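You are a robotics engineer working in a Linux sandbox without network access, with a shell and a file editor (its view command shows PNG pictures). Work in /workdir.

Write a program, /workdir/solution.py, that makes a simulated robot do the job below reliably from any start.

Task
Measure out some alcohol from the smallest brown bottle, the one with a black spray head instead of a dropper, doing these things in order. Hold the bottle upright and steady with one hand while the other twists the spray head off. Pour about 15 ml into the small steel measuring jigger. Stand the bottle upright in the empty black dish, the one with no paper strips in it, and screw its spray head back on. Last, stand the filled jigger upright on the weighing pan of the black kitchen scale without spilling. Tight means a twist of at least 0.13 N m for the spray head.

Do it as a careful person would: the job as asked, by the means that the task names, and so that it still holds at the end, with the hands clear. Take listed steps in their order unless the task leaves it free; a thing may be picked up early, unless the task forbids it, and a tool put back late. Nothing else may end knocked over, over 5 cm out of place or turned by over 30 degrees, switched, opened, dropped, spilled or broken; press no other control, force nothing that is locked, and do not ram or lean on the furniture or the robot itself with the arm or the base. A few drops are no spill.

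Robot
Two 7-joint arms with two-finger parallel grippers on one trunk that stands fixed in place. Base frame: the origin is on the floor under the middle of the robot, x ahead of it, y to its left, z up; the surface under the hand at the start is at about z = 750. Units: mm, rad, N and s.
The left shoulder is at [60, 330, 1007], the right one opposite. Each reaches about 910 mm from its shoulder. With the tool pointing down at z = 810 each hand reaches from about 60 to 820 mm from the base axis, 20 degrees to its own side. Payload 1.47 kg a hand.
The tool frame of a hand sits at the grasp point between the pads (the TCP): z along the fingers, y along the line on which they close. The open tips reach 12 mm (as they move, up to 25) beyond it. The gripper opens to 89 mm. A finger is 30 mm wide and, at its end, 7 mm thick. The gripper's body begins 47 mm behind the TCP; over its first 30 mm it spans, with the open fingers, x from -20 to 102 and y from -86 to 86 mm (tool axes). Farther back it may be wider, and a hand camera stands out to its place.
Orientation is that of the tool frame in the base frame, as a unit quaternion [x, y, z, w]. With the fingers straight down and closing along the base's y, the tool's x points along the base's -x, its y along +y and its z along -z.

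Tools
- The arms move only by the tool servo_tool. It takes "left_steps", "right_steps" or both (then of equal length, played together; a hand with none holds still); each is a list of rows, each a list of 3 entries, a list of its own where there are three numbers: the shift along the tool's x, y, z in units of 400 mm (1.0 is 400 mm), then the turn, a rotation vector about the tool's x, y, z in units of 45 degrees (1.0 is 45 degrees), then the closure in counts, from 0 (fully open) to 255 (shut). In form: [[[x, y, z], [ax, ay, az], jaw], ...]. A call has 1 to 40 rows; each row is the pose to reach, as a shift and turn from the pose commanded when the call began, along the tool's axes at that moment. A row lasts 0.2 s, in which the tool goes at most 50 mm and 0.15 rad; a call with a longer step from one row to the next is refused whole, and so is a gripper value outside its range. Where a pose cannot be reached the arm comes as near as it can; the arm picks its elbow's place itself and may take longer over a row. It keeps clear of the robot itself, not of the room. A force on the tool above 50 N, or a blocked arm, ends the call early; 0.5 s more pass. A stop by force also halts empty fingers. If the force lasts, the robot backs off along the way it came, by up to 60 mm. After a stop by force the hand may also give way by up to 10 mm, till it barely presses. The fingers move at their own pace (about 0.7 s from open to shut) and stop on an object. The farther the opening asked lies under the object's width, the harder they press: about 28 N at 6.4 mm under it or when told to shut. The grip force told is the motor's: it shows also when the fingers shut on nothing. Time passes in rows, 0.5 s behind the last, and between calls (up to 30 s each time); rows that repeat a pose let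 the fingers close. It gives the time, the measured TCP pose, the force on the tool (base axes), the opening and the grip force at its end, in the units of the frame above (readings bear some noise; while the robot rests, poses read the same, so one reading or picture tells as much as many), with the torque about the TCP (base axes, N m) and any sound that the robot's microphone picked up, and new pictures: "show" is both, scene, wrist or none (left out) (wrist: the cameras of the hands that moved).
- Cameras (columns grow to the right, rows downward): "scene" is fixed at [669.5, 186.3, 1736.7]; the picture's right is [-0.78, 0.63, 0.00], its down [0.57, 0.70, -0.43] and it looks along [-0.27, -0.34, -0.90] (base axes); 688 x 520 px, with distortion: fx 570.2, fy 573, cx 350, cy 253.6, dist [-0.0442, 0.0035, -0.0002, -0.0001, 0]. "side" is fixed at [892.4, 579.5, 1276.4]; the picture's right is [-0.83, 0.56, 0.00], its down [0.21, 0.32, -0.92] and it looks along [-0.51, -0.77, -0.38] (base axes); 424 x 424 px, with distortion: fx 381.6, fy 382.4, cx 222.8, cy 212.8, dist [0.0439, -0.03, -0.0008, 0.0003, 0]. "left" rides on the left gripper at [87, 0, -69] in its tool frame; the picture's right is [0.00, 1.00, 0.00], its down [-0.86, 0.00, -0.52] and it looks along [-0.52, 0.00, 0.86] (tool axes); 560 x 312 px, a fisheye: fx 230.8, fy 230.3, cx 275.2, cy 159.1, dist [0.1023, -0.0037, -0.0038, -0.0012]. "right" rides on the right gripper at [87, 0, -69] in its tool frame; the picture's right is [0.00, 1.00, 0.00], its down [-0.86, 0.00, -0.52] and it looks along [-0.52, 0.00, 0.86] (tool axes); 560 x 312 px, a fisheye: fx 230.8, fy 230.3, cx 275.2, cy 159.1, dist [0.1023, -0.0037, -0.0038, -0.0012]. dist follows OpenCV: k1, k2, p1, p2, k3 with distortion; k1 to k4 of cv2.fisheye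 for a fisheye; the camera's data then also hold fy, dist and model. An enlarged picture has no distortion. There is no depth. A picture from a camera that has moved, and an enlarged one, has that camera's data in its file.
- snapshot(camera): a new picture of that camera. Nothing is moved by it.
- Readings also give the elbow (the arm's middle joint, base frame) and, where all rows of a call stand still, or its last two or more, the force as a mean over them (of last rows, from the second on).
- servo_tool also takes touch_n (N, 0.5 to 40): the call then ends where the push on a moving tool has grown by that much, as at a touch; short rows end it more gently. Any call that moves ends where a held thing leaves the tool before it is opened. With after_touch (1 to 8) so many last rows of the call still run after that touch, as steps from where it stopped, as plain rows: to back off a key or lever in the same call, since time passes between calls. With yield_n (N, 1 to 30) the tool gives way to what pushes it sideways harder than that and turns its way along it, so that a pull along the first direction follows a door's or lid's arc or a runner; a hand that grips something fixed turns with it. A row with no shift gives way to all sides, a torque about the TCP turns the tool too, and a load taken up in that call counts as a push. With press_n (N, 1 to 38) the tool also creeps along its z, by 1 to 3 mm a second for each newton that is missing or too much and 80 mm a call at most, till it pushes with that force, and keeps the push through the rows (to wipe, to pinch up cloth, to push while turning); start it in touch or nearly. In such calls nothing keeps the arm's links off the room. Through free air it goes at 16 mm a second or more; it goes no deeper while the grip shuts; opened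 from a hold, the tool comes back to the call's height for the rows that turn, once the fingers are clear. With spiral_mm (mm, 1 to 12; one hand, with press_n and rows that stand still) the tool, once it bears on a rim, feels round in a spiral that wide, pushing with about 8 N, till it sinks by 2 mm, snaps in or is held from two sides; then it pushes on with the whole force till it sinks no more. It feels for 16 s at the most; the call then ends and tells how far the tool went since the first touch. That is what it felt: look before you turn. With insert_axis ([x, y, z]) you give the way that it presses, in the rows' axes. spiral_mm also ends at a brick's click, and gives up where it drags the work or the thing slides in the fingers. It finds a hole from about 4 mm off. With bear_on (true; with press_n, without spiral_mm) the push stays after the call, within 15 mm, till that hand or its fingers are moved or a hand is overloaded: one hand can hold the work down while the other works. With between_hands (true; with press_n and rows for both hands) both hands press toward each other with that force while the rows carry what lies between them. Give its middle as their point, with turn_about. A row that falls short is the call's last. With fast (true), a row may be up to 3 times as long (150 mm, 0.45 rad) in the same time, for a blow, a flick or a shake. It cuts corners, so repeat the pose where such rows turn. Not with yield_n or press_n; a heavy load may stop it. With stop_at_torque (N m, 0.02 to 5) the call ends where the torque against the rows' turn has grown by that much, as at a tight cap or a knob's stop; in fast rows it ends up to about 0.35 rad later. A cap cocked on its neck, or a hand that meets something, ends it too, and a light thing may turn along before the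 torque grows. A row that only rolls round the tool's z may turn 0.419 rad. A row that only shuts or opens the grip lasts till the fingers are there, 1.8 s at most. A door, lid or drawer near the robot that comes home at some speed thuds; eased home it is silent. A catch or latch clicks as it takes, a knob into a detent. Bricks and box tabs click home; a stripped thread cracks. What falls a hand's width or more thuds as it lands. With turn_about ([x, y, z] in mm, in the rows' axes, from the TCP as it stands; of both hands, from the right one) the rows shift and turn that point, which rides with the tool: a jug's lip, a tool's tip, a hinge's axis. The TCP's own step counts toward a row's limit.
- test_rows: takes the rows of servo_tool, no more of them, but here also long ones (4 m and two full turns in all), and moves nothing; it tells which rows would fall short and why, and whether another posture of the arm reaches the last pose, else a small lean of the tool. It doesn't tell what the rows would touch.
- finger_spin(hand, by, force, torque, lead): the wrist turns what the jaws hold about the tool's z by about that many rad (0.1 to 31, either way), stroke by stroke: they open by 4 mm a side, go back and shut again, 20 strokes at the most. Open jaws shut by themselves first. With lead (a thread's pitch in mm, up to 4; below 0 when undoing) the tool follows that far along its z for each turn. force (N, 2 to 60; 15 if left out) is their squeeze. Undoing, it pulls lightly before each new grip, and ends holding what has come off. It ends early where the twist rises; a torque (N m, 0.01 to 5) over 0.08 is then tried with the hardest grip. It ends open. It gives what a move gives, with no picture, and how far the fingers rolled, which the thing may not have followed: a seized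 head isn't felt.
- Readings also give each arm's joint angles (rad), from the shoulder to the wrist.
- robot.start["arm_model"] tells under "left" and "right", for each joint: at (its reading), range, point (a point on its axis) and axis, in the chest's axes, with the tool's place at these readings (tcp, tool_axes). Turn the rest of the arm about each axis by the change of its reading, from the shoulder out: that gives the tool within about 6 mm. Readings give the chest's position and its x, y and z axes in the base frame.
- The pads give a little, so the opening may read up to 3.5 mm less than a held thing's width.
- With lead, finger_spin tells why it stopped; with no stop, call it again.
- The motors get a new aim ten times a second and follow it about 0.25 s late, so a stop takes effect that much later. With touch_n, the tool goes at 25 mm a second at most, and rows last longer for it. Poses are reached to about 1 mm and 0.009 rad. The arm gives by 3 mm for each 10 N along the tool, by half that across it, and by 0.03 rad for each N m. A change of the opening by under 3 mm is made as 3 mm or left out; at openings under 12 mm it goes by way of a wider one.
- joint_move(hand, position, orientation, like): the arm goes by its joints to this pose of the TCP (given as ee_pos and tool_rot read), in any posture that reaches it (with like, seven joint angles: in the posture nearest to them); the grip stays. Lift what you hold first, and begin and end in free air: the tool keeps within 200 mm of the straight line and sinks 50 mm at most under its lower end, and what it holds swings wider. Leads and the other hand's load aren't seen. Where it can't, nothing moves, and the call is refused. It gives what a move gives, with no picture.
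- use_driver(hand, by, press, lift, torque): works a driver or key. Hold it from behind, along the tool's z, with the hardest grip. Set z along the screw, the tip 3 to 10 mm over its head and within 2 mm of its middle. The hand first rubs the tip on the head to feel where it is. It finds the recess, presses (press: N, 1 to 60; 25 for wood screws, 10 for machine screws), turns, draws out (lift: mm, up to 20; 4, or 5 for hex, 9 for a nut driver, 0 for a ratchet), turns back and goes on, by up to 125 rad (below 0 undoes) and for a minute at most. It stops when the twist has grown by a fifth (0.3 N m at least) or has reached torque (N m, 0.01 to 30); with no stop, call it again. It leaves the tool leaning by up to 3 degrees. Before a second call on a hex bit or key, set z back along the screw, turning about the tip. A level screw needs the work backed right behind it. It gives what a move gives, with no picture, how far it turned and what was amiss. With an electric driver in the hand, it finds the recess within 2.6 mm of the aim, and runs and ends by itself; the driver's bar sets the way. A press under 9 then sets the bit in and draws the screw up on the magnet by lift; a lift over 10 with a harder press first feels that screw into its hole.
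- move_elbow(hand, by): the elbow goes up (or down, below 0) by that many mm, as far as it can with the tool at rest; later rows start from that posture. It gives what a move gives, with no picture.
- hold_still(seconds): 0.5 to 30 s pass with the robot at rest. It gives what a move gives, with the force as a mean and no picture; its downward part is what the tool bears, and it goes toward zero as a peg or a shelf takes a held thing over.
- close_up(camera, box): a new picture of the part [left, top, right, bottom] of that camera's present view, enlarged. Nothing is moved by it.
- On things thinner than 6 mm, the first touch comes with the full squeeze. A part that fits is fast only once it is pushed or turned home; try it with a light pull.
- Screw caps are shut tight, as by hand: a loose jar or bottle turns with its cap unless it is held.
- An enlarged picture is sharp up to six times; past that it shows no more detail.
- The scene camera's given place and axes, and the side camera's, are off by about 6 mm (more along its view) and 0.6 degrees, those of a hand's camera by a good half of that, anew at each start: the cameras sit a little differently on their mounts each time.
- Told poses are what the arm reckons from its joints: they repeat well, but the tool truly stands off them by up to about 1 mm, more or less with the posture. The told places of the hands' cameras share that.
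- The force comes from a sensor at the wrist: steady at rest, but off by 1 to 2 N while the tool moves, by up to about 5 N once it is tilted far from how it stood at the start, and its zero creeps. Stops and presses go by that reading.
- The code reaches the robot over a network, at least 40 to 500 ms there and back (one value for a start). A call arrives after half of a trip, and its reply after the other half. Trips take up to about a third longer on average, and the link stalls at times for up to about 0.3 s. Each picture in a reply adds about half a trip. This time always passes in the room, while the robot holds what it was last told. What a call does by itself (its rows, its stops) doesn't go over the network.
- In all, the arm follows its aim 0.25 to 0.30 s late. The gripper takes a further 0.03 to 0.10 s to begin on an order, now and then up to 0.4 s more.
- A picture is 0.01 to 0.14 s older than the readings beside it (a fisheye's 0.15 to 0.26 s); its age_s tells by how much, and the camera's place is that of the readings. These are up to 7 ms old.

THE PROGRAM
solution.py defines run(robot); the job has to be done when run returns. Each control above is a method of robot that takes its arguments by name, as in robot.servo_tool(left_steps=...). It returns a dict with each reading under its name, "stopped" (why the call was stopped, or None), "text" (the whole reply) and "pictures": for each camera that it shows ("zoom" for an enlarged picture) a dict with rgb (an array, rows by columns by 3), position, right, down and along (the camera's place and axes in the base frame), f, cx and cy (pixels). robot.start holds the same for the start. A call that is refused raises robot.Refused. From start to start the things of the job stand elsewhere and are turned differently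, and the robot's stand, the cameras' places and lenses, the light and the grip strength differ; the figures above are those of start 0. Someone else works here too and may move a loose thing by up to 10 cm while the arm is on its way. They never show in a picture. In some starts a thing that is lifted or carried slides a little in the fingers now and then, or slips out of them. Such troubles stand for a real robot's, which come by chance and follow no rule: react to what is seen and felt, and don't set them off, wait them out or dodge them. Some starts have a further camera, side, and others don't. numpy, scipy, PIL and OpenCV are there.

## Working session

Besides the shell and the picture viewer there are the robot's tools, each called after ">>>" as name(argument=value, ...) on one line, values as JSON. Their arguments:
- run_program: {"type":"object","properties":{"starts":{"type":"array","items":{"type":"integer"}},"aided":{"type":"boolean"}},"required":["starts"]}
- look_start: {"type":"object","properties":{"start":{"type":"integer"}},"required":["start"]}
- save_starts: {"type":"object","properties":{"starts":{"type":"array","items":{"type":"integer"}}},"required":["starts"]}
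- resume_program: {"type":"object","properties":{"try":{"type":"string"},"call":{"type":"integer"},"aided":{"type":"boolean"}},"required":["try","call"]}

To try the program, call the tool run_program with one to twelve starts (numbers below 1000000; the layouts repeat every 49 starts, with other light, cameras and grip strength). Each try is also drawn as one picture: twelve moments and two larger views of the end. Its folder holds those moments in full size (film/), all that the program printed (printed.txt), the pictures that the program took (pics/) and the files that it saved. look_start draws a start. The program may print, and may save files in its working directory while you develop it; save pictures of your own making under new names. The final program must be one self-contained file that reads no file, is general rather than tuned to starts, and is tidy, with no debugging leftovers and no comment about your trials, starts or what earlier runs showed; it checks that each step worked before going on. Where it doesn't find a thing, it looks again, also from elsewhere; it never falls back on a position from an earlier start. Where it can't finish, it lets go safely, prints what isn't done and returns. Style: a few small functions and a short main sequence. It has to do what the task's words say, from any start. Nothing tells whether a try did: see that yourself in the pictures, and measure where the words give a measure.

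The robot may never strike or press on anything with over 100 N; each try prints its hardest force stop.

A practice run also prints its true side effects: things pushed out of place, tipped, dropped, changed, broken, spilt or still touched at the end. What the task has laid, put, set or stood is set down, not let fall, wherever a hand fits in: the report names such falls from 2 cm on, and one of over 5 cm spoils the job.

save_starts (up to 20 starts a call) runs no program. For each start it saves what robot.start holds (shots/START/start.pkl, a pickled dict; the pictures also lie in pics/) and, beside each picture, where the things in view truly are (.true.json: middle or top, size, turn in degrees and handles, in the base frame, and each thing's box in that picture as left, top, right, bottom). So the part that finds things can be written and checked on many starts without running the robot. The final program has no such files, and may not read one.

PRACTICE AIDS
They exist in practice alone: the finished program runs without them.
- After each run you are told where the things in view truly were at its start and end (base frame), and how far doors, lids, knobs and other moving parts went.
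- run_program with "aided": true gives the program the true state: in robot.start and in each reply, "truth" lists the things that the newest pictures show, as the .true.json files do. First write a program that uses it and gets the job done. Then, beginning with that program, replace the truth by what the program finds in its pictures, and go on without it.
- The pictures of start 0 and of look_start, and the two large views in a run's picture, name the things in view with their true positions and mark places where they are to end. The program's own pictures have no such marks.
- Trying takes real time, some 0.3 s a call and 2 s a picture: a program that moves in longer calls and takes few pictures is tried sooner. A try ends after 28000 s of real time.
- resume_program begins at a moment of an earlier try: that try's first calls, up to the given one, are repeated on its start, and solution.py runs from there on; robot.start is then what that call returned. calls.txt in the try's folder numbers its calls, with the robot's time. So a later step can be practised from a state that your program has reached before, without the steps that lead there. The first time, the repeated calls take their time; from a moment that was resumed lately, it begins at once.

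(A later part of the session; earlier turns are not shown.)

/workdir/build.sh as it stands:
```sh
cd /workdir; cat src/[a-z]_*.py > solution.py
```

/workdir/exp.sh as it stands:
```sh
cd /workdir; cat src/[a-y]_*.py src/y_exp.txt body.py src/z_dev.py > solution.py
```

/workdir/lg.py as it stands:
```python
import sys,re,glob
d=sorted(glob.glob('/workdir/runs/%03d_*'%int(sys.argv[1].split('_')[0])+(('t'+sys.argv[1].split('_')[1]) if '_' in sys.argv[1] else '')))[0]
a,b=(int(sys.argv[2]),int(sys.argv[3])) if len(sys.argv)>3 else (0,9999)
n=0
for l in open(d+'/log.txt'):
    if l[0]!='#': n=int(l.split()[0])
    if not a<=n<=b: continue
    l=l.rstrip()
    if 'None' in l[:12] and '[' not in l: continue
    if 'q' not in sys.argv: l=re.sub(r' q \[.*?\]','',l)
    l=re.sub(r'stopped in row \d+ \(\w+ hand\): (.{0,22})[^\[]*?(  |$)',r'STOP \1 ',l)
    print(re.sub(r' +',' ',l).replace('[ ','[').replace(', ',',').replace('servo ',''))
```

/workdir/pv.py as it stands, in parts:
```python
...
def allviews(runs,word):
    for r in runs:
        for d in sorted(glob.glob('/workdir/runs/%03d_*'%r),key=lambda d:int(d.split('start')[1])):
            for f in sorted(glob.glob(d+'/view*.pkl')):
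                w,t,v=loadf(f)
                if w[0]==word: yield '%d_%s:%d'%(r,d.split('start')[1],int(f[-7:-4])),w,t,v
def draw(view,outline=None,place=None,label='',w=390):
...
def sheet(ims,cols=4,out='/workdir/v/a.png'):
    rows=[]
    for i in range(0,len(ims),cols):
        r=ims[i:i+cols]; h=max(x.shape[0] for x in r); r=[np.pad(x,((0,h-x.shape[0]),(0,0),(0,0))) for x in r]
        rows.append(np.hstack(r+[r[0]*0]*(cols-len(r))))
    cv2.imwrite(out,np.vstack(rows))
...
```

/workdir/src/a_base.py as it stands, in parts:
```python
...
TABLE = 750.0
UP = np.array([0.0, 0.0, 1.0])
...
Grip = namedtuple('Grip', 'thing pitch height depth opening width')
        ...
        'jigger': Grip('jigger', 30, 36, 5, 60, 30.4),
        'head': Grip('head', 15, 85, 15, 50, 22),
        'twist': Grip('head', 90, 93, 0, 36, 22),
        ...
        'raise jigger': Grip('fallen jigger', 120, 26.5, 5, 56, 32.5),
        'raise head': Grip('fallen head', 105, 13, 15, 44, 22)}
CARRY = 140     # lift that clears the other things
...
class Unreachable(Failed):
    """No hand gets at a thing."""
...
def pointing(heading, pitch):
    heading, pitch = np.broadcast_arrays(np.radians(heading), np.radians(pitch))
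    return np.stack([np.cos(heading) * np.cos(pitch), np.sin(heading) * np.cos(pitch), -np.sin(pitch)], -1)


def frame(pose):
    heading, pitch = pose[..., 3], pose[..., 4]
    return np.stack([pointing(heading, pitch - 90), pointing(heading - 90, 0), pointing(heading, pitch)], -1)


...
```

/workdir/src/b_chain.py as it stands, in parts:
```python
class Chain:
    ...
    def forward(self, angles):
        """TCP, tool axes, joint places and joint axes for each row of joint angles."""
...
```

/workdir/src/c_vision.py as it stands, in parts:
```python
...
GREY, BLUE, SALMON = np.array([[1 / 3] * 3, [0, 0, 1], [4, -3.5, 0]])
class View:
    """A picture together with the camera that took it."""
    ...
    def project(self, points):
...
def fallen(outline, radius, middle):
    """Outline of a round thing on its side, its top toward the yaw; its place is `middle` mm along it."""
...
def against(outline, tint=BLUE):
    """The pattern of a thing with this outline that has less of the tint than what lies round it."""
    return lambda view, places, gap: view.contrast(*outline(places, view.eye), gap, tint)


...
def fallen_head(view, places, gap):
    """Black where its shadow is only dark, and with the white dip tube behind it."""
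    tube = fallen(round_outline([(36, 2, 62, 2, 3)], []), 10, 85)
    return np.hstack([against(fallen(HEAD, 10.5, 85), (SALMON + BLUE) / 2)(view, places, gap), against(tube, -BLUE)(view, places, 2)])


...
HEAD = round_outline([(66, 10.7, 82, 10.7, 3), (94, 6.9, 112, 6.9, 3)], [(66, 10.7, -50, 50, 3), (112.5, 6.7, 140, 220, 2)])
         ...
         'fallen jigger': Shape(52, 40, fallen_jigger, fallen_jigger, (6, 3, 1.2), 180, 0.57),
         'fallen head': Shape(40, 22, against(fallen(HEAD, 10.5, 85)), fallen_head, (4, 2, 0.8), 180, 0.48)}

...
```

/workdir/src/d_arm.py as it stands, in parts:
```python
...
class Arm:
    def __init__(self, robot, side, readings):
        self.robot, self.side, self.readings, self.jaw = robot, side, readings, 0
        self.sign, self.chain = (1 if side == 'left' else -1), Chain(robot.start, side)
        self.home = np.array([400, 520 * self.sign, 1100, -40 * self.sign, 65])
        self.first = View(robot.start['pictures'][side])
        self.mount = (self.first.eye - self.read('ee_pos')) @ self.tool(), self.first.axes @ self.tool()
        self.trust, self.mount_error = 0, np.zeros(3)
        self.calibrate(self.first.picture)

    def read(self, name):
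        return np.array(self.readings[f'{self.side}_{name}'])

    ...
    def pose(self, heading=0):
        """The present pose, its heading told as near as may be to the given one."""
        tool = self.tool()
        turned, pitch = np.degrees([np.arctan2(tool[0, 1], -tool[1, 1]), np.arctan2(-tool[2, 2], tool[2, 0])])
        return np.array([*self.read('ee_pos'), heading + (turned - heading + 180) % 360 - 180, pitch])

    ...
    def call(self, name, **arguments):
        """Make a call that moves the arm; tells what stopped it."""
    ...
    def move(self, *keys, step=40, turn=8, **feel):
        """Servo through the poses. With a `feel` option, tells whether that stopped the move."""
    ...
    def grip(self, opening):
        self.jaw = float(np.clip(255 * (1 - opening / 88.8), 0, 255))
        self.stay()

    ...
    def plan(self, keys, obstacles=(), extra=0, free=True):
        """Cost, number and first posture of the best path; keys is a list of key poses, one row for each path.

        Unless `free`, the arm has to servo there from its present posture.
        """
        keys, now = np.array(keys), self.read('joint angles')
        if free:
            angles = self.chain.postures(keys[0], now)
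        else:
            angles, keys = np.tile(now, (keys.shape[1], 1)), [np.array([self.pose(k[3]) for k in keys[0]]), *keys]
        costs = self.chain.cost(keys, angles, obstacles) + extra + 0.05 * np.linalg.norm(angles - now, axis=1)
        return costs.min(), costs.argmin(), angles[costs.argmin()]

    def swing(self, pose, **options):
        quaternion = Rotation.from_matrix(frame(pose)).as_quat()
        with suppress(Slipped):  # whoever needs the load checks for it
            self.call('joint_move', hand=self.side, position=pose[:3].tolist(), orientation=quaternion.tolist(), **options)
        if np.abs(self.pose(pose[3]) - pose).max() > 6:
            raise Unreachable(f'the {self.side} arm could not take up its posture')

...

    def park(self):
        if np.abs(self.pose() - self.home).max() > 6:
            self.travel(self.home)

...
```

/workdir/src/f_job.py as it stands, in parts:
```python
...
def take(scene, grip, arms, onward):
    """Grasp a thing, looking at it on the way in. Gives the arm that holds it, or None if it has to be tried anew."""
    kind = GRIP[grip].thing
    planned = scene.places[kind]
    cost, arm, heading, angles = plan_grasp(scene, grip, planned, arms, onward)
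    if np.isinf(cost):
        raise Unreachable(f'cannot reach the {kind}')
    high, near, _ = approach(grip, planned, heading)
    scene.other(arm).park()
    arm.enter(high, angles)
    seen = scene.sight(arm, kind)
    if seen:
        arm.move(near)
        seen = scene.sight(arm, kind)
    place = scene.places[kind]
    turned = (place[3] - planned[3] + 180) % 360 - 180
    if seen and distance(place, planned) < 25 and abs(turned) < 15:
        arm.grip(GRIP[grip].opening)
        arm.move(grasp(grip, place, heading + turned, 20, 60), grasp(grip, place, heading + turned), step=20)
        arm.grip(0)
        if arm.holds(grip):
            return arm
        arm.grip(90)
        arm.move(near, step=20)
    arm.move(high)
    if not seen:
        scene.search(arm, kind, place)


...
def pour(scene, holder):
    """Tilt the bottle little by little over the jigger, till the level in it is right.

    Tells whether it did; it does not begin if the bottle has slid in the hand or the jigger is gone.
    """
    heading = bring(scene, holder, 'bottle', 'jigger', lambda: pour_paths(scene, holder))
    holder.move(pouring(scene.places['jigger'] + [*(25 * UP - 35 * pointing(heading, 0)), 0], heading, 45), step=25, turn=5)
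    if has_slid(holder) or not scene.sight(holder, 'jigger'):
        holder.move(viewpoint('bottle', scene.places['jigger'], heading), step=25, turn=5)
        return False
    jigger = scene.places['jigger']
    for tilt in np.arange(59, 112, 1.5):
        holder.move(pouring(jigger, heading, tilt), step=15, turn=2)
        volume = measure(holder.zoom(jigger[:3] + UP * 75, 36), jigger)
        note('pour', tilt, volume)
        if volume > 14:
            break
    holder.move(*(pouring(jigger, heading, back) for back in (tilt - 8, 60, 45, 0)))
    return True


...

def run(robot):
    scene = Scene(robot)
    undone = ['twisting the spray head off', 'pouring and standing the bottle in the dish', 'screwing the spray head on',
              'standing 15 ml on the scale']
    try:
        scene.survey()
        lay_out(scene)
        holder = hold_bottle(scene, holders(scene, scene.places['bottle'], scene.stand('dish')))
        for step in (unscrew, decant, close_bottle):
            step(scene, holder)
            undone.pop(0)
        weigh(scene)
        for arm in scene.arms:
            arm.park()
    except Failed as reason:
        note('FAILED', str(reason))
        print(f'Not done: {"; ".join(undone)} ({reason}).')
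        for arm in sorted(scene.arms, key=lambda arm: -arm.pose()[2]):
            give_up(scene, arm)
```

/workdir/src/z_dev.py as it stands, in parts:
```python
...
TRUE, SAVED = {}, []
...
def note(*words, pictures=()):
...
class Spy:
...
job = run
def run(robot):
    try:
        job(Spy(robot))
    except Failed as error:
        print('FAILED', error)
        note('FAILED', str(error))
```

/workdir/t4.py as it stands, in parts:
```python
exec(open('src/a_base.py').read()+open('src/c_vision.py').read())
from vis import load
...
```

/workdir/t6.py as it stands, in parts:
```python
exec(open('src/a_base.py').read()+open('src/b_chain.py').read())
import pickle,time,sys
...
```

```bash
cd /workdir && python lg.py 42_8 | grep "^#\|STOP\|heard" | grep -v "level" | cut -c1-190
```

```text
# rough scale (0.66 [372. 132. 0.]) (0.51 [780. -444. 12.]) (0.37 [300. -24. -36.]) (0.35 [276. -132. 84.]) (0.34 [396. 204. -24.]) (0.33 [480. 168. 36.]) | true [370,130,750,0,-90] v2
# fine scale 0.48 [372. 129.6 750. 0. ] | true [370,130,750,0,-90] v3
# rough dish (0.88 [336. -84. 0.]) (0.38 [708. -408. 0.]) (0.36 [438. 150. 0.]) (0.36 [762. -252. 0.]) (0.33 [318. 168. 0.]) | true [331,-86,750,0,-23] v4
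# fine dish 0.86 [330. -88.2 750. 0. ] | true [331,-86,750,0,-23] v5
# rough bottle (0.35 [684. -384. 0.]) (0.35 [684. -436. 0.]) (0.35 [376. -72. 0.]) | true [725,-144,750,0,-50] v6
# fine bottle 0.28 [666.8 -411.2 750. 0. ] | true [725,-144,750,0,-50] v7
# fine bottle 0.27 [666. -410.4 750. 0. ] | true [725,-144,750,0,-50] v8
# rough jigger (0.40 [372. -76. 0.]) (0.37 [688. -384. 0.]) (0.36 [728. -240. 0.]) | true [780,-57,750,0,102] v9
# fine jigger 0.30 [664.6 -404.4 750. 0. ] | true [780,-57,750,0,102] v10
# fine jigger 0.00 [696.4 -271.6 750. 0. ] | true [780,-57,750,0,102] v11
# rough bottle (0.77 [728. -144. 0.]) (0.45 [980. -420. 0.]) (0.44 [836. 252. 0.]) (0.40 [708. -392. 0.]) (0.40 [928. -444. 0.]) (0.39 [888. 316. 0.]) | true [725,-144,750,0,-50] v13
# fine bottle 0.62 [724. -146. 750. 0.] | true [725,-144,750,0,-50] v14
# rough jigger (0.70 [780. -60. 0.]) (0.47 [724. -144. 0.]) (0.44 [856. 264. 0.]) (0.40 [820. 300. 0.]) (0.40 [904. -328. 0.]) (0.39 [824. 32. 0.]) | true [780,-57,750,0,102] v15
# fine jigger 0.77 [778.6 -60. 750. 0. ] | true [780,-57,750,0,102] v16
# plan jigger [778.6 -60. 750. 0. ] ((0.40 left -23.03) (0.60 right -22.91)) | true [780,-57,750,0,102]
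# fine jigger 0.70 [779.6 -58.4 750. 0. ] | true [780,-57,750,0,102] v17
# fine jigger 0.86 [779. -57.4 750. 0. ] | true [780,-57,750,0,102] v18
# bring jigger 0.11 [505.9 -58.6 928.5 -18.4 30. ] | true [780,-56,890,0,102]
29 58.4 l [505.4 -59. 788.3 -18.1 29.9] F [-0.3 -0.6 1.6] Tz 0.12 w 30.4 STOP the force on the tool jigger[510,-60,750,0,107]
# fine jigger 0.90 [509.4 -60.4 750. 0. ] | true [510,-60,750,0,107] v19
# plan bottle [640. -50. 750. 0.] ((2.08 left -74.59)) | true [725,-144,750,0,-50]
# plan bottle [490. -190. 750. 0.] ((2.48 right 73.67) (1.70 left -10.98)) | true [725,-144,750,0,-50]
# plan bottle [630. -110. 750. 0.] ((1.85 left -79.02)) | true [725,-144,750,0,-50]
# plan bottle [560. -180. 750. 0.] ((1.65 left -6.13)) | true [725,-144,750,0,-50]
# plan bottle [620. -170. 750. 0.] ((1.59 left -2.32)) | true [725,-144,750,0,-50]
# plan bottle [430. -220. 750. 0.] ((2.72 right 70.06) (1.69 left -16.63)) | true [725,-144,750,0,-50]
# plan bottle [724. -146. 750. 0.] ((0.46 left 16.53) (0.62 right 50.68)) | true [725,-144,750,0,-50]
# fine bottle 0.49 [725.6 -144.8 750. 0. ] | true [725,-144,750,0,-50] v20
# fine bottle 0.76 [724.4 -144. 750. 0. ] | true [725,-144,750,0,-50] v21
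# bring bottle 0.10 [482.3 -190.3 932.1 2. 15. ] | true [725,-145,889,1,-50]
46 98.2 l [483.1 -190.7 793.4 1.9 14.6] F [-0.3 -1.3 1.7] Tz 0.2 w 36.9 STOP the force on the tool bottle[491,-191,750,0,-65] head[491,-191,760,0,-65]
# fine bottle 0.76 [490.8 -190.8 750. 0. ] | true [491,-191,750,0,-65] v22
# plan bottle [490.8 -190.8 750. 0. ] ((2.48 right 73.54) (1.67 left 5.09)) | true [491,-191,750,0,-65]
# fine bottle 0.38 [492. -192. 750. 0.] | true [491,-191,750,0,-65] v23
# fine bottle 0.76 [490.8 -191.2 750. 0. ] | true [491,-191,750,0,-65] v24
81 167.4 r [490.5 -191.4 847.2 39.9 89.9] F [0.3 0.1 -0.6] Tz 0.01 w 22.0 STOP the force on the tool bottle[491,-191,751,0,-66] head[491,-191,764,0,-77]
# bring bottle 1.30 [334.5 -44.6 930.3 -5.2 45. ] | true [491,-191,889,2,-69]
# fine jigger 0.73 [511. -60.8 750. 0. ] | true [510,-60,750,0,107] v25
92 195.7 l [441. -54.8 905.2 -4.9 60.2] F [-0.2 -1. -0.1] Tz 0.09 w 36.0 STOP the held thing left th bottle[444,-55,854,53,-86] head[376,-558,746,95,-45]
# slid 0.86 [0. 0. 1.6] v26
# fine jigger 0.62 [510.4 -59.8 750. 0. ] | true [510,-60,750,0,107] v27
# pour 59.00 0.00
# pour 60.50 0.00
# pour 62.00 0.00
# pour 63.50 0.00
# pour 65.00 0.00
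# pour 66.50 0.00
# pour 68.00 0.00
# pour 69.50 0.00
# pour 71.00 1.57
# pour 72.50 1.80
# pour 74.00 6.20
# pour 75.50 9.48
# pour 77.00 11.42
# pour 78.50 13.13
# pour 80.00 15.65
# bring bottle 1.14 [157.3 -56.2 935.3 -10.5 45. ] | true [506,-59,866,8,-80]
# fine dish 0.86 [333. -86.4 750. 0. ] | true [331,-86,750,0,-23] v43
131 241.7 l [325.8 -85.5 801. -10.4 15. ] F [0.5 -1.2 1.5] Tz 0.16 w 36.0 STOP the force on the tool bottle[334,-87,754,8,-85]
# fine bottle 0.42 [327.8 -86.4 755. 0. ] | true [328,-86,755,0,-85] v44
# rough fallen head (0.40 [326.5 -135.2 152. ]) | true [379,-562,746,90,-42] v45
# rough fallen head (0.79 [394.5 -529.2 44. ]) | true [379,-562,746,90,-42] v46
# fine fallen head 0.56 [401.7 -538. 750. 48. ] | true [379,-562,746,90,-42] v47
# plan raise head [401.7 -538. 750. 48. ] ((inf left 405.51) (1.39 right 48.74)) | true [379,-562,746,90,-42]
# fine fallen head 0.63 [403.7 -536. 750. 47.2] | true [379,-562,746,90,-42] v48
# fine fallen head 0.59 [402.5 -536.4 750. 47.2] | true [379,-562,746,90,-42] v49
166 334.4 r [404.6 -533.9 823.9 47.7 105.4] F [0.4 0.3 0.1] Tz 0.01 w 0.0 STOP the held thing left th head[374,-565,746,90,-42]
# rough fallen head (0.74 [396.1 -541.9 48. ]) | true [374,-565,746,90,-42] v50
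# fine fallen head 0.67 [396.1 -539.9 750. 48. ] | true [374,-565,746,90,-42] v51
# plan raise head [396.1 -539.9 750. 48. ] ((inf left 405.51) (1.29 right 47.31)) | true [374,-565,746,90,-42]
# fine fallen head 0.64 [398.9 -540.7 750. 48. ] | true [374,-565,746,90,-42] v52
# fine fallen head 0.58 [398.5 -539.9 750. 48. ] | true [374,-565,746,90,-42] v53
181 377.9 r [401. -537. 917.7 47.3 105. ] F [0.5 -0.1 0.4] Tz 0.01 w 0.0 STOP the held thing left th head[371,-557,745,97,-57]
# rough fallen head (0.78 [396.9 -536.5 36. ]) | true [371,-559,745,91,-52] v54
# fine fallen head 0.61 [394.9 -539.3 750. 38.4] | true [371,-559,745,91,-52] v55
# plan raise head [394.9 -539.3 750. 38.4] ((inf left 395.91) (1.26 right 39.14)) | true [371,-559,745,91,-52]
# fine fallen head 0.64 [399.7 -537.3 750. 38.4] | true [371,-559,745,91,-52] v56
# fine fallen head 0.57 [398.5 -537.3 750. 38.8] | true [371,-559,745,91,-52] v57
# bring head 0.53 [342.1 -97.7 983.9 128.8 15. ] | true [372,-561,885,90,-50]
197 423.0 r [389.9 -445.6 930.8 57.8 86.5] F [0.5 0.4 0. ] Tz 0.03 w 0.0 STOP the held thing left th head[332,-476,746,90,-84]
# rough fallen head (0.87 [365.8 -473.3 4. ]) | true [332,-476,746,90,-84] v58
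# fine fallen head 0.57 [365.8 -473.3 750. 6.4] | true [332,-476,746,90,-84] v59
# plan raise head [365.8 -473.3 750. 6.4] ((inf left 363.91) (1.67 right 7.14)) | true [332,-476,746,90,-84]
# fine fallen head 0.61 [367.8 -474.1 750. 5.6] | true [332,-476,746,90,-84] v60
# fine fallen head 0.60 [363.8 -473.3 750. 5.6] | true [332,-476,746,90,-84] v61
# bring head 1.26 [342.6 -97.2 983.9 131.6 15. ] | true [332,-477,885,90,-83]
213 473.2 r [354.3 -284.7 950.5 69.5 59.9] F [0.1 0.2 -0.3] Tz 0.02 w 0.0 STOP the held thing left th head[286,-410,749,94,61]
# rough fallen head (0.86 [302.4 -380.3 56. ]) (0.66 [330.4 -132.3 8. ]) (0.57 [190.4 -260.3 -76. ]) (0.52 [186.4 -168.3 104. ]) | true [285,-411,750,91,73] v62
# fine fallen head 0.64 [304.4 -380.3 750. 58. ] | true [285,-411,750,91,73] v63
# plan raise head [304.4 -380.3 750. 58. ] ((inf left 415.51) (1.57 right 58.66)) | true [285,-411,750,91,73]
# fine fallen head 0.65 [305.2 -380.7 750. 58.8] | true [285,-411,750,91,73] v64
# fine fallen head 0.61 [304. -381.1 750. 58.8] | true [285,-411,750,91,73] v65
# bring head 0.82 [338.2 -99.9 983.9 111. 15. ] | true [287,-411,889,91,75]
229 524.6 r [316.8 -284.1 939.9 76.7 75.1] F [0.1 0. 0. ] Tz 0.03 w 0.0 STOP the held thing left th head[296,-371,746,91,-15]
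# rough fallen head (0.74 [304.5 -336. 72. ]) (0.63 [188.5 -288. -80. ]) (0.61 [188.5 -208. 80. ]) (0.38 [308.5 -120. -40. ]) | true [296,-371,746,91,-14] v66
# fine fallen head 0.58 [306.5 -337.2 750. 74. ] | true [296,-371,746,91,-14] v67
# plan raise head [306.5 -337.2 750. 74. ] ((0.85 left 74.55) (0.98 right 74.66)) | true [296,-371,746,91,-14]
# fine fallen head 0.69 [305.3 -334.4 750. 74.4] | true [296,-371,746,91,-14] v68
# fine fallen head 0.65 [304.5 -338. 750. 74.4] | true [296,-371,746,91,-14] v69
# bring head 0.57 [318.5 -85.9 983.9 -1.8 15. ] | true [296,-371,886,91,-14]
249 588.0 l [319. -86.3 912.7 -1.9 15. ] F [-0.6 -1.3 1.8] Tz 0.23 w 22.0 STOP the force on the tool head[336,-87,835,1,-149]
252 592.9 l [321.6 -86.5 912.8 -1.9 15. ] F [-0.6 -1.3 1.7] Tz 0.2 w 22.0 STOP the force on the tool bottle[329,-86,755,0,-85] head[339,-88,835,1,-149]
255 597.8 l [320.7 -82.9 912.8 -1.9 15. ] F [-0.5 -1.1 1.6] Tz 0.2 w 22.0 STOP the force on the tool bottle[329,-86,755,0,-85] head[338,-84,835,1,-149]
259 609.5 l [318.5 -85.9 855.5 -1.8 15.4] F [-0.4 -1.3 1.5] Tz 0.21 w 22.0 STOP the force on the tool head[335,-87,777,1,-149]
274 643.6 r [331.7 -82.8 851.3 23.9 89.8] F [0.5 0.7 0.2] Tz 0.04 w 21.7 STOP it sank and bears agai bottle[328,-85,755,0,-85] head[328,-85,768,0,-151]
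# turned 69.99 False
# turned 140.13 False
# turned 210.12 False
# turned 280.16 False
# turned 349.79 False
295 702.1 r [331.8 -83.5 849.3 14.2 90.2] F [0. 0.2 -0.1] Tz -0.17 w 22.0 STOP the torque grew by the head[328,-85,765,0,-150]
# turned 360.14 True
# fine bottle 0.69 [327.8 -85.2 755. 0. ] | true [328,-85,755,0,-86] v70
# in dish True | true [331,-86,750,0,-23]
# plan jigger [510.4 -59.8 750. 0. ] ((0.81 left -21.73) (0.59 right 74.98)) | true [510,-60,750,0,107]
# fine jigger 0.83 [510.8 -61.4 750. 0. ] | true [510,-60,750,0,107] v71
# fine jigger 0.76 [510.8 -60.8 750. 0. ] | true [510,-60,750,0,107] v72
# bring jigger 0.26 [416.9 -62.4 946.5 98.8 30. ] | true [510,-61,890,0,107]
# fine scale 0.64 [372. 129.6 750. 0. ] | true [370,130,750,0,-90] v73
318 751.2 r [387.3 125.8 806. 99.1 29.9] F [-0.4 1.3 -0.3] Tz 0.0 w 30.7 STOP the force on the tool jigger[387,130,768,0,131]
# fine jigger 0.73 [387. 130.2 768. 0. ] | true [387,130,768,0,131] v74
# final 18.73
# FAILED the jigger holds about 19 ml
```

```bash
cd /workdir && python lg.py 42_8 78 93 | cut -c1-190; python lg.py 42_8 163 166| cut -c1-190; python lg.py 42_8 178 181| cut -c1-190; python lg.py 42_8 194 197| cut -c1-190;python lg.py 42_8 210 213| cut -c1-190;python lg.py 42_8 226 229| cut -c1-190; python lg.py 42_8 242 249| cut -c1-190; for s in 8 10 14 15 16; do python lg.py 42_$s | grep "final\|# pour" | tail -5 | tr '\n' ' '; echo; done
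python - <<'EOF'
from pv import *
ims=[]
for n,w,t,v in allviews([42],'level'):
    pass
import collections
last={}
for n,w,t,v in allviews([42],'level'): last[n.split(':')[0]]=(n,w,v[0])
for s in (8,10,14,15,16):
    n,w,v=last['42_%d'%s]; ims.append(draw(v,None,None,n+' %.1f'%w[3],w=300))
for s in (8,10,14,15,16):
    im=cv2.imread(sorted(glob.glob('runs/042_start%d/film/*'%s))[-1]); print(im.shape)
sheet(ims,5)
EOF
ls runs/042_start8/film
```

```text
78 161.7 r [490.9 -191.3 845.9 -29.7 90.1] F [0.4 0.3 0.4] Tz 0.02 w 31.9
79 163.1 r [491. -191.3 846.1 -29.7 90.1] F [0.4 0.5 0.7] Tz 0.02 w 22.0
80 165.9 r [490.9 -191.3 846.7 39.9 90.1] F [0.6 0. 0.3] Tz 0.02 w 22.0 head[491,-191,763,0,-77]
81 167.4 r [490.5 -191.4 847.2 39.9 89.9] F [0.3 0.1 -0.6] Tz 0.01 w 22.0 STOP the force on the tool bottle[491,-191,751,0,-66] head[491,-191,764,0,-77]
82 168.8 r [490.5 -191.5 847.3 39.9 89.9] F [0.4 0. 0.4] Tz 0.02 w 31.9
83 171.6 r [490.4 -190.6 846.8 -30.1 90.2] F [0.1 0.4 0.5] Tz 0.02 w 31.9
84 173.0 r [490.4 -190.7 846.7 -30.1 90.2] F [0. -0.2 0.6] Tz 0.02 w 21.7
85 175.8 r [490.6 -191.7 847. 40. 89.8] F [0.2 -0.6 0.3] Tz 0.02 w 21.7 head[491,-191,764,1,-7]
86 178.6 r [490.9 -191.1 859.5 40. 89.8] F [0. 0.1 0.2] Tz 0.03 w 21.7 head[492,-191,777,1,-7]
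87 183.2 r [490.8 -191.7 993.1 5.3 90.1] F [0.3 0.2 0.5] Tz 0.02 w 21.7 head[492,-191,910,1,-42]
88 185.7 r joint [399.8 -520.2 1100.2 40. 64.8] F [0.5 0. -0.1] Tz 0.04 w 21.7 bottle[491,-192,751,0,-66] head[414,-508,1019,26,-10]
89 190.3 l [483.5 -192. 933.2 5.1 14.7] F [-0.1 -1.5 0.7] Tz 0.25 w 36.0 bottle[491,-191,889,2,-69]
# bring bottle 1.30 [334.5 -44.6 930.3 -5.2 45. ] | true [491,-191,889,2,-69]
90 193.5 l [334.4 -44.8 930.3 -5.2 44.9] F [0.1 -0.9 0.2] Tz 0.11 w 36.0 bottle[340,-45,877,38,-83]
91 None l close bottle[340,-46,877,38,-83]
# fine jigger 0.73 [511. -60.8 750. 0. ] | true [510,-60,750,0,107] v25
92 195.7 l [441. -54.8 905.2 -4.9 60.2] F [-0.2 -1. -0.1] Tz 0.09 w 36.0 STOP the held thing left th bottle[444,-55,854,53,-86] head[376,-558,746,95,-45]
93 196.9 l [441.1 -54.5 905.4 -4.9 60.1] F [0.2 -0.7 -0.1] Tz 0.06 w 36.0 bottle[445,-55,854,53,-85] head[379,-562,746,90,-42]
163 328.7 r [419.7 -517.1 894.5 48.8 105. ] F [0.6 0.2 0.5] Tz 0.01 w 44.0
164 330.9 r [404.9 -533.6 776.9 47.7 105. ] F [0.5 -0.1 0.5] Tz 0.0 w 44.0
165 332.5 r [405.7 -533.2 778.1 47.9 105.3] F [0. 2. 3.5] Tz 0.02 w 22.0 head[379,-563,745,90,-42]
166 334.4 r [404.6 -533.9 823.9 47.7 105.4] F [0.4 0.3 0.1] Tz 0.01 w 0.0 STOP the held thing left th head[374,-565,746,90,-42]
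178 369.5 r [414.8 -520.2 894.6 47.3 105. ] F [0.5 0.1 0.4] Tz 0.01 w 44.0
179 371.7 r [401.2 -536.3 777.6 47.3 105. ] F [0.6 0.1 0.6] Tz 0.01 w 44.0
180 373.4 r [401.3 -536.4 778. 47.3 105. ] F [0.5 0.1 1.3] Tz 0.01 w 22.0 head[375,-566,746,90,-42]
181 377.9 r [401. -537. 917.7 47.3 105. ] F [0.5 -0.1 0.4] Tz 0.01 w 0.0 STOP the held thing left th head[371,-557,745,97,-57]
194 414.8 r [402. -534.7 777. 39.2 104.9] F [0.5 0.3 0.6] Tz 0.02 w 43.7
195 416.4 r [402. -534.6 778.1 39.7 104.9] F [0.5 1.1 3.2] Tz 0.03 w 22.0 head[372,-560,745,90,-50]
196 421.0 r [401.8 -535.4 917.5 39.7 104.9] F [0.3 0.3 0.2] Tz 0.02 w 22.0 head[372,-561,885,90,-50]
# bring head 0.53 [342.1 -97.7 983.9 128.8 15. ] | true [372,-561,885,90,-50]
197 423.0 r [389.9 -445.6 930.8 57.8 86.5] F [0.5 0.4 0. ] Tz 0.03 w 0.0 STOP the held thing left th head[332,-476,746,90,-84]
210 463.1 r [367.8 -473. 776.9 6.4 105.2] F [0. 0.6 0.5] Tz 0.04 w 43.7
211 464.7 r [368.5 -473.1 778. 6.5 105.1] F [0.4 2.1 3.4] Tz 0.04 w 22.0 head[333,-477,745,90,-83]
212 469.3 r [368. -472.5 917.7 6.4 105.2] F [0.3 0.5 -0.2] Tz 0.03 w 22.0 head[332,-477,885,90,-83]
# bring head 1.26 [342.6 -97.2 983.9 131.6 15. ] | true [332,-477,885,90,-83]
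213 473.2 r [354.3 -284.7 950.5 69.5 59.9] F [0.1 0.2 -0.3] Tz 0.02 w 0.0 STOP the held thing left th head[286,-410,749,94,61]
226 516.0 r [305.9 -377.6 777.4 59.2 105.2] F [0. 0.4 0.4] Tz 0.04 w 44.0
227 517.6 r [305.9 -377.3 778.1 59.2 105.1] F [0.8 0. 2.1] Tz 0.02 w 21.7 head[286,-411,750,91,76]
228 522.2 r [306.7 -377.2 917.4 59.2 105.1] F [0.2 0.6 -0.1] Tz 0.03 w 21.7 head[287,-411,889,91,75]
# bring head 0.82 [338.2 -99.9 983.9 111. 15. ] | true [287,-411,889,91,75]
229 524.6 r [316.8 -284.1 939.9 76.7 75.1] F [0.1 0. 0. ] Tz 0.03 w 0.0 STOP the held thing left th head[296,-371,746,91,-15]
242 565.0 l [313.8 -310.1 894.9 74.6 105. ] F [0.5 -0.2 -0.4] Tz -0.03 w 44.0
243 567.4 l [304.9 -334.5 777.5 74.9 105.1] F [0.6 -0.1 -0.5] Tz -0.03 w 44.0
244 569.0 l [304.9 -334.5 777.7 74.9 105.1] F [0.6 -0.3 -0.4] Tz -0.03 w 22.0
245 573.6 l [304.7 -334.8 917.7 74.9 105.2] F [0.5 -0.4 -0.6] Tz -0.02 w 22.0 head[296,-371,886,91,-14]
# bring head 0.57 [318.5 -85.9 983.9 -1.8 15. ] | true [296,-371,886,91,-14]
246 579.6 l [318.7 -85.8 983.9 -1.9 15.1] F [-0.3 -1.2 1.2] Tz 0.21 w 22.0 head[336,-87,906,1,-149]
247 580.8 l [318.8 -86.1 984.2 -1.9 15.1] F [-0.3 -1.4 1.2] Tz 0.23 w 22.0
248 582.2 l [319. -85.6 956.1 -1.9 15. ] F [-0.3 -1.3 1.3] Tz 0.21 w 22.0 head[336,-86,878,1,-149]
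249 588.0 l [319. -86.3 912.7 -1.9 15. ] F [-0.6 -1.3 1.8] Tz 0.23 w 22.0 STOP the force on the tool head[336,-87,835,1,-149]
# pour 75.50 9.48 # pour 77.00 11.42 # pour 78.50 13.13 # pour 80.00 15.65 # final 18.73 
# pour 83.00 10.76 # pour 84.50 9.48 # pour 86.00 13.48 # pour 87.50 15.65 # final 17.16 
# pour 83.00 7.94 # pour 84.50 9.79 # pour 86.00 12.44 # pour 87.50 15.28 # final 17.94 
# pour 83.00 7.64 # pour 84.50 10.44 # pour 86.00 12.78 # pour 87.50 14.91 # final 17.55 
# pour 83.00 7.64 # pour 84.50 10.11 # pour 86.00 12.78 # pour 87.50 14.19 # final 17.55 
(400, 640, 3)
(400, 640, 3)
(400, 640, 3)
(400, 640, 3)
(400, 640, 3)
00_0s.png
01_31s.png
02_73s.png
03_98s.png
04_136s.png
05_172s.png
06_244s.png
07_320s.png
08_451s.png
09_561s.png
10_732s.png
11_773s.png
```

View /workdir/v/a.png

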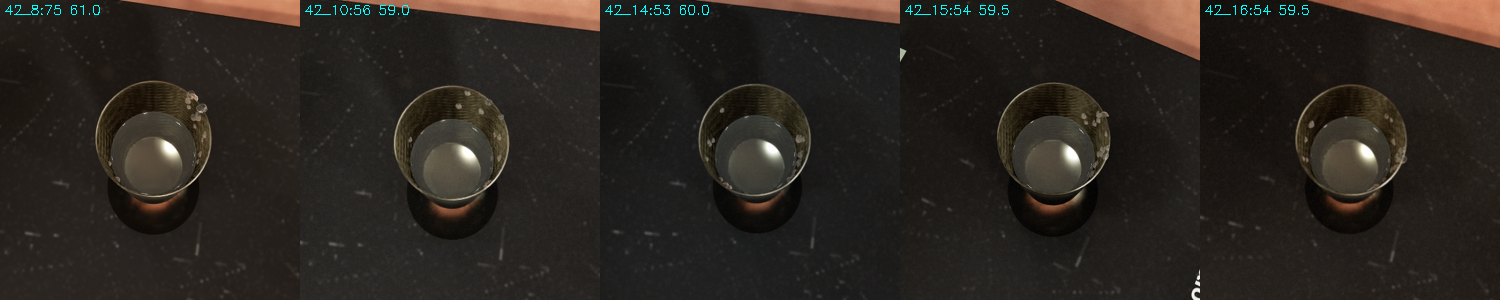

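```bash
cd /workdir && cat > ed.py <<'EOF'
def sub(path, old, new):
    path = '/workdir/src/' + path
    s = open(path).read()
    assert s.count(old) == 1, (path, old[:50], s.count(old))
    open(path, 'w').write(s.replace(old, new))
def between(path, a, b, new):
    path = '/workdir/src/' + path
    s = open(path).read()
    i, j = s.index(a), s.index(b)
    open(path, 'w').write(s[:i] + new + s[j:])
EOF
python - <<'EOF'
from ed import *
between('d_arm.py', '    def swing(', '    def park(', '''    def swing(self, tcp, tool, angles, splits=2):
        """Go by the joints; where the robot finds no way, as for a flip of the wrist, by the posture halfway."""
        try:
            with suppress(Slipped):  # whoever needs the load checks for it
                self.call('joint_move', hand=self.side, position=tcp.tolist(), like=angles.tolist(),
                          orientation=Rotation.from_matrix(tool).as_quat().tolist())
        except Unreachable:
            halfway = (angles + self.read('joint angles')) / 2
            middle, axes, *_ = self.chain.forward(halfway[None])
            if not splits or middle[0, 2] < TABLE + 220:
                raise
            self.swing(middle[0], axes[0], halfway, splits - 1)
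            self.swing(tcp, tool, angles, splits - 1)

    def enter(self, pose, angles):
        """Go to a pose in a given posture; tells whether that worked. If not, the next plan shuns the posture."""
        with suppress(Unreachable):
            self.swing(pose[:3], frame(pose), angles)
        there = np.abs(self.pose(pose[3]) - pose).max() < 6
        self.shunned = [] if there else [*self.shunned, angles]
        return there

    def travel(self, *keys):
        """Go to the first pose, in a posture from which the servo gets on through the others."""
        for _ in range(5):
            cost, _, angles = self.plan(np.repeat(np.array(keys, float)[:, None], 150, 1))
            if np.isfinite(cost) and self.enter(np.array(keys[0], float), angles):
                return
        raise Unreachable(f'the {self.side} arm finds no way')

''')
sub('d_arm.py', '''        return costs.min(), costs.argmin(), angles[costs.argmin()]''', '''        for posture in self.shunned:
            costs += 3 * (np.abs(angles - posture).max(1) < 0.6)
        return costs.min(), costs.argmin(), angles[costs.argmin()]''')
sub('d_arm.py', "self.robot, self.side, self.readings, self.jaw = robot, side, readings, 0", "self.robot, self.side, self.readings, self.jaw, self.shunned = robot, side, readings, 0, []")
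sub('d_arm.py', '''        if np.isinf(cost):
            return None
        if loaded:
            self.move(poses[best], step=25)
        else:
            self.enter(poses[best], angles)
''', '''        if np.isinf(cost) or not (loaded or self.enter(poses[best], angles)):
            return None
        if loaded:
            self.move(poses[best], step=25)
''')
sub('f_job.py', '''    arm.enter(high, angles)
    seen = scene.sight''', '''    if not arm.enter(high, angles):
        return None
    seen = scene.sight''')
sub('f_job.py', '''    arm.grip(90)
    arm.move(pose + [*(30 * UP - 70 * pointing(*pose[3:])), 0, 0], [*pose[:2], TABLE + 260, *pose[3:]], step=20)
''', '''    arm.grip(60)
    arm.move(pose + [*(30 * UP - 70 * pointing(*pose[3:])), 0, 0], [*pose[:2], TABLE + 260, *pose[3:]], step=20)
    arm.grip(90)
''')
sub('a_base.py', "'head': Grip('head', 15, 85, 15, 50, 22)", "'head': Grip('head', 8, 76, 15, 50, 22)")
sub('a_base.py', "Grip('fallen head', 105, 13, 15, 44, 22)", "Grip('fallen head', 98, 12, 15, 44, 22)")
sub('c_vision.py', "[]), 10, 85)", "[]), 10, 76)")
sub('c_vision.py', "against(fallen(HEAD, 10.5, 85), (SALMON", "against(fallen(HEAD, 10.5, 76), (SALMON")
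sub('c_vision.py', "against(fallen(HEAD, 10.5, 85)), fallen_head", "against(fallen(HEAD, 10.5, 76)), fallen_head")
sub('f_job.py', "if volume > 14:", "if volume > 12:")
between('z_dev.py', 'def run(robot):', "    try:\n        job", '''def run(robot):
''')
s=open('src/z_dev.py').read()
s=s[:s.index("    try:\n        job")]+'''    try:
        job(Spy(robot))
    except Failed as error:
        print('FAILED', error)
        note('FAILED', str(error))
    if 'scale' in TRUE:
        import pickle
        first = robot.start['pictures']['scene']
        row, column = View(first).project(np.array([TRUE['scale'][0] - 40, TRUE['scale'][1], 770.]))
        box = np.clip([column - 65, row - 65, column + 65, row + 65], 0, [first['rgb'].shape[1], first['rgb'].shape[0]] * 2)
        cv2.imwrite('display.png', robot.close_up(camera='scene', box=box.astype(int).tolist())['pictures']['zoom']['rgb'][..., ::-1])
'''
open('src/z_dev.py','w').write(s)
EOF
sh build.sh; python -c "import solution"
```

```text
(no output)
```

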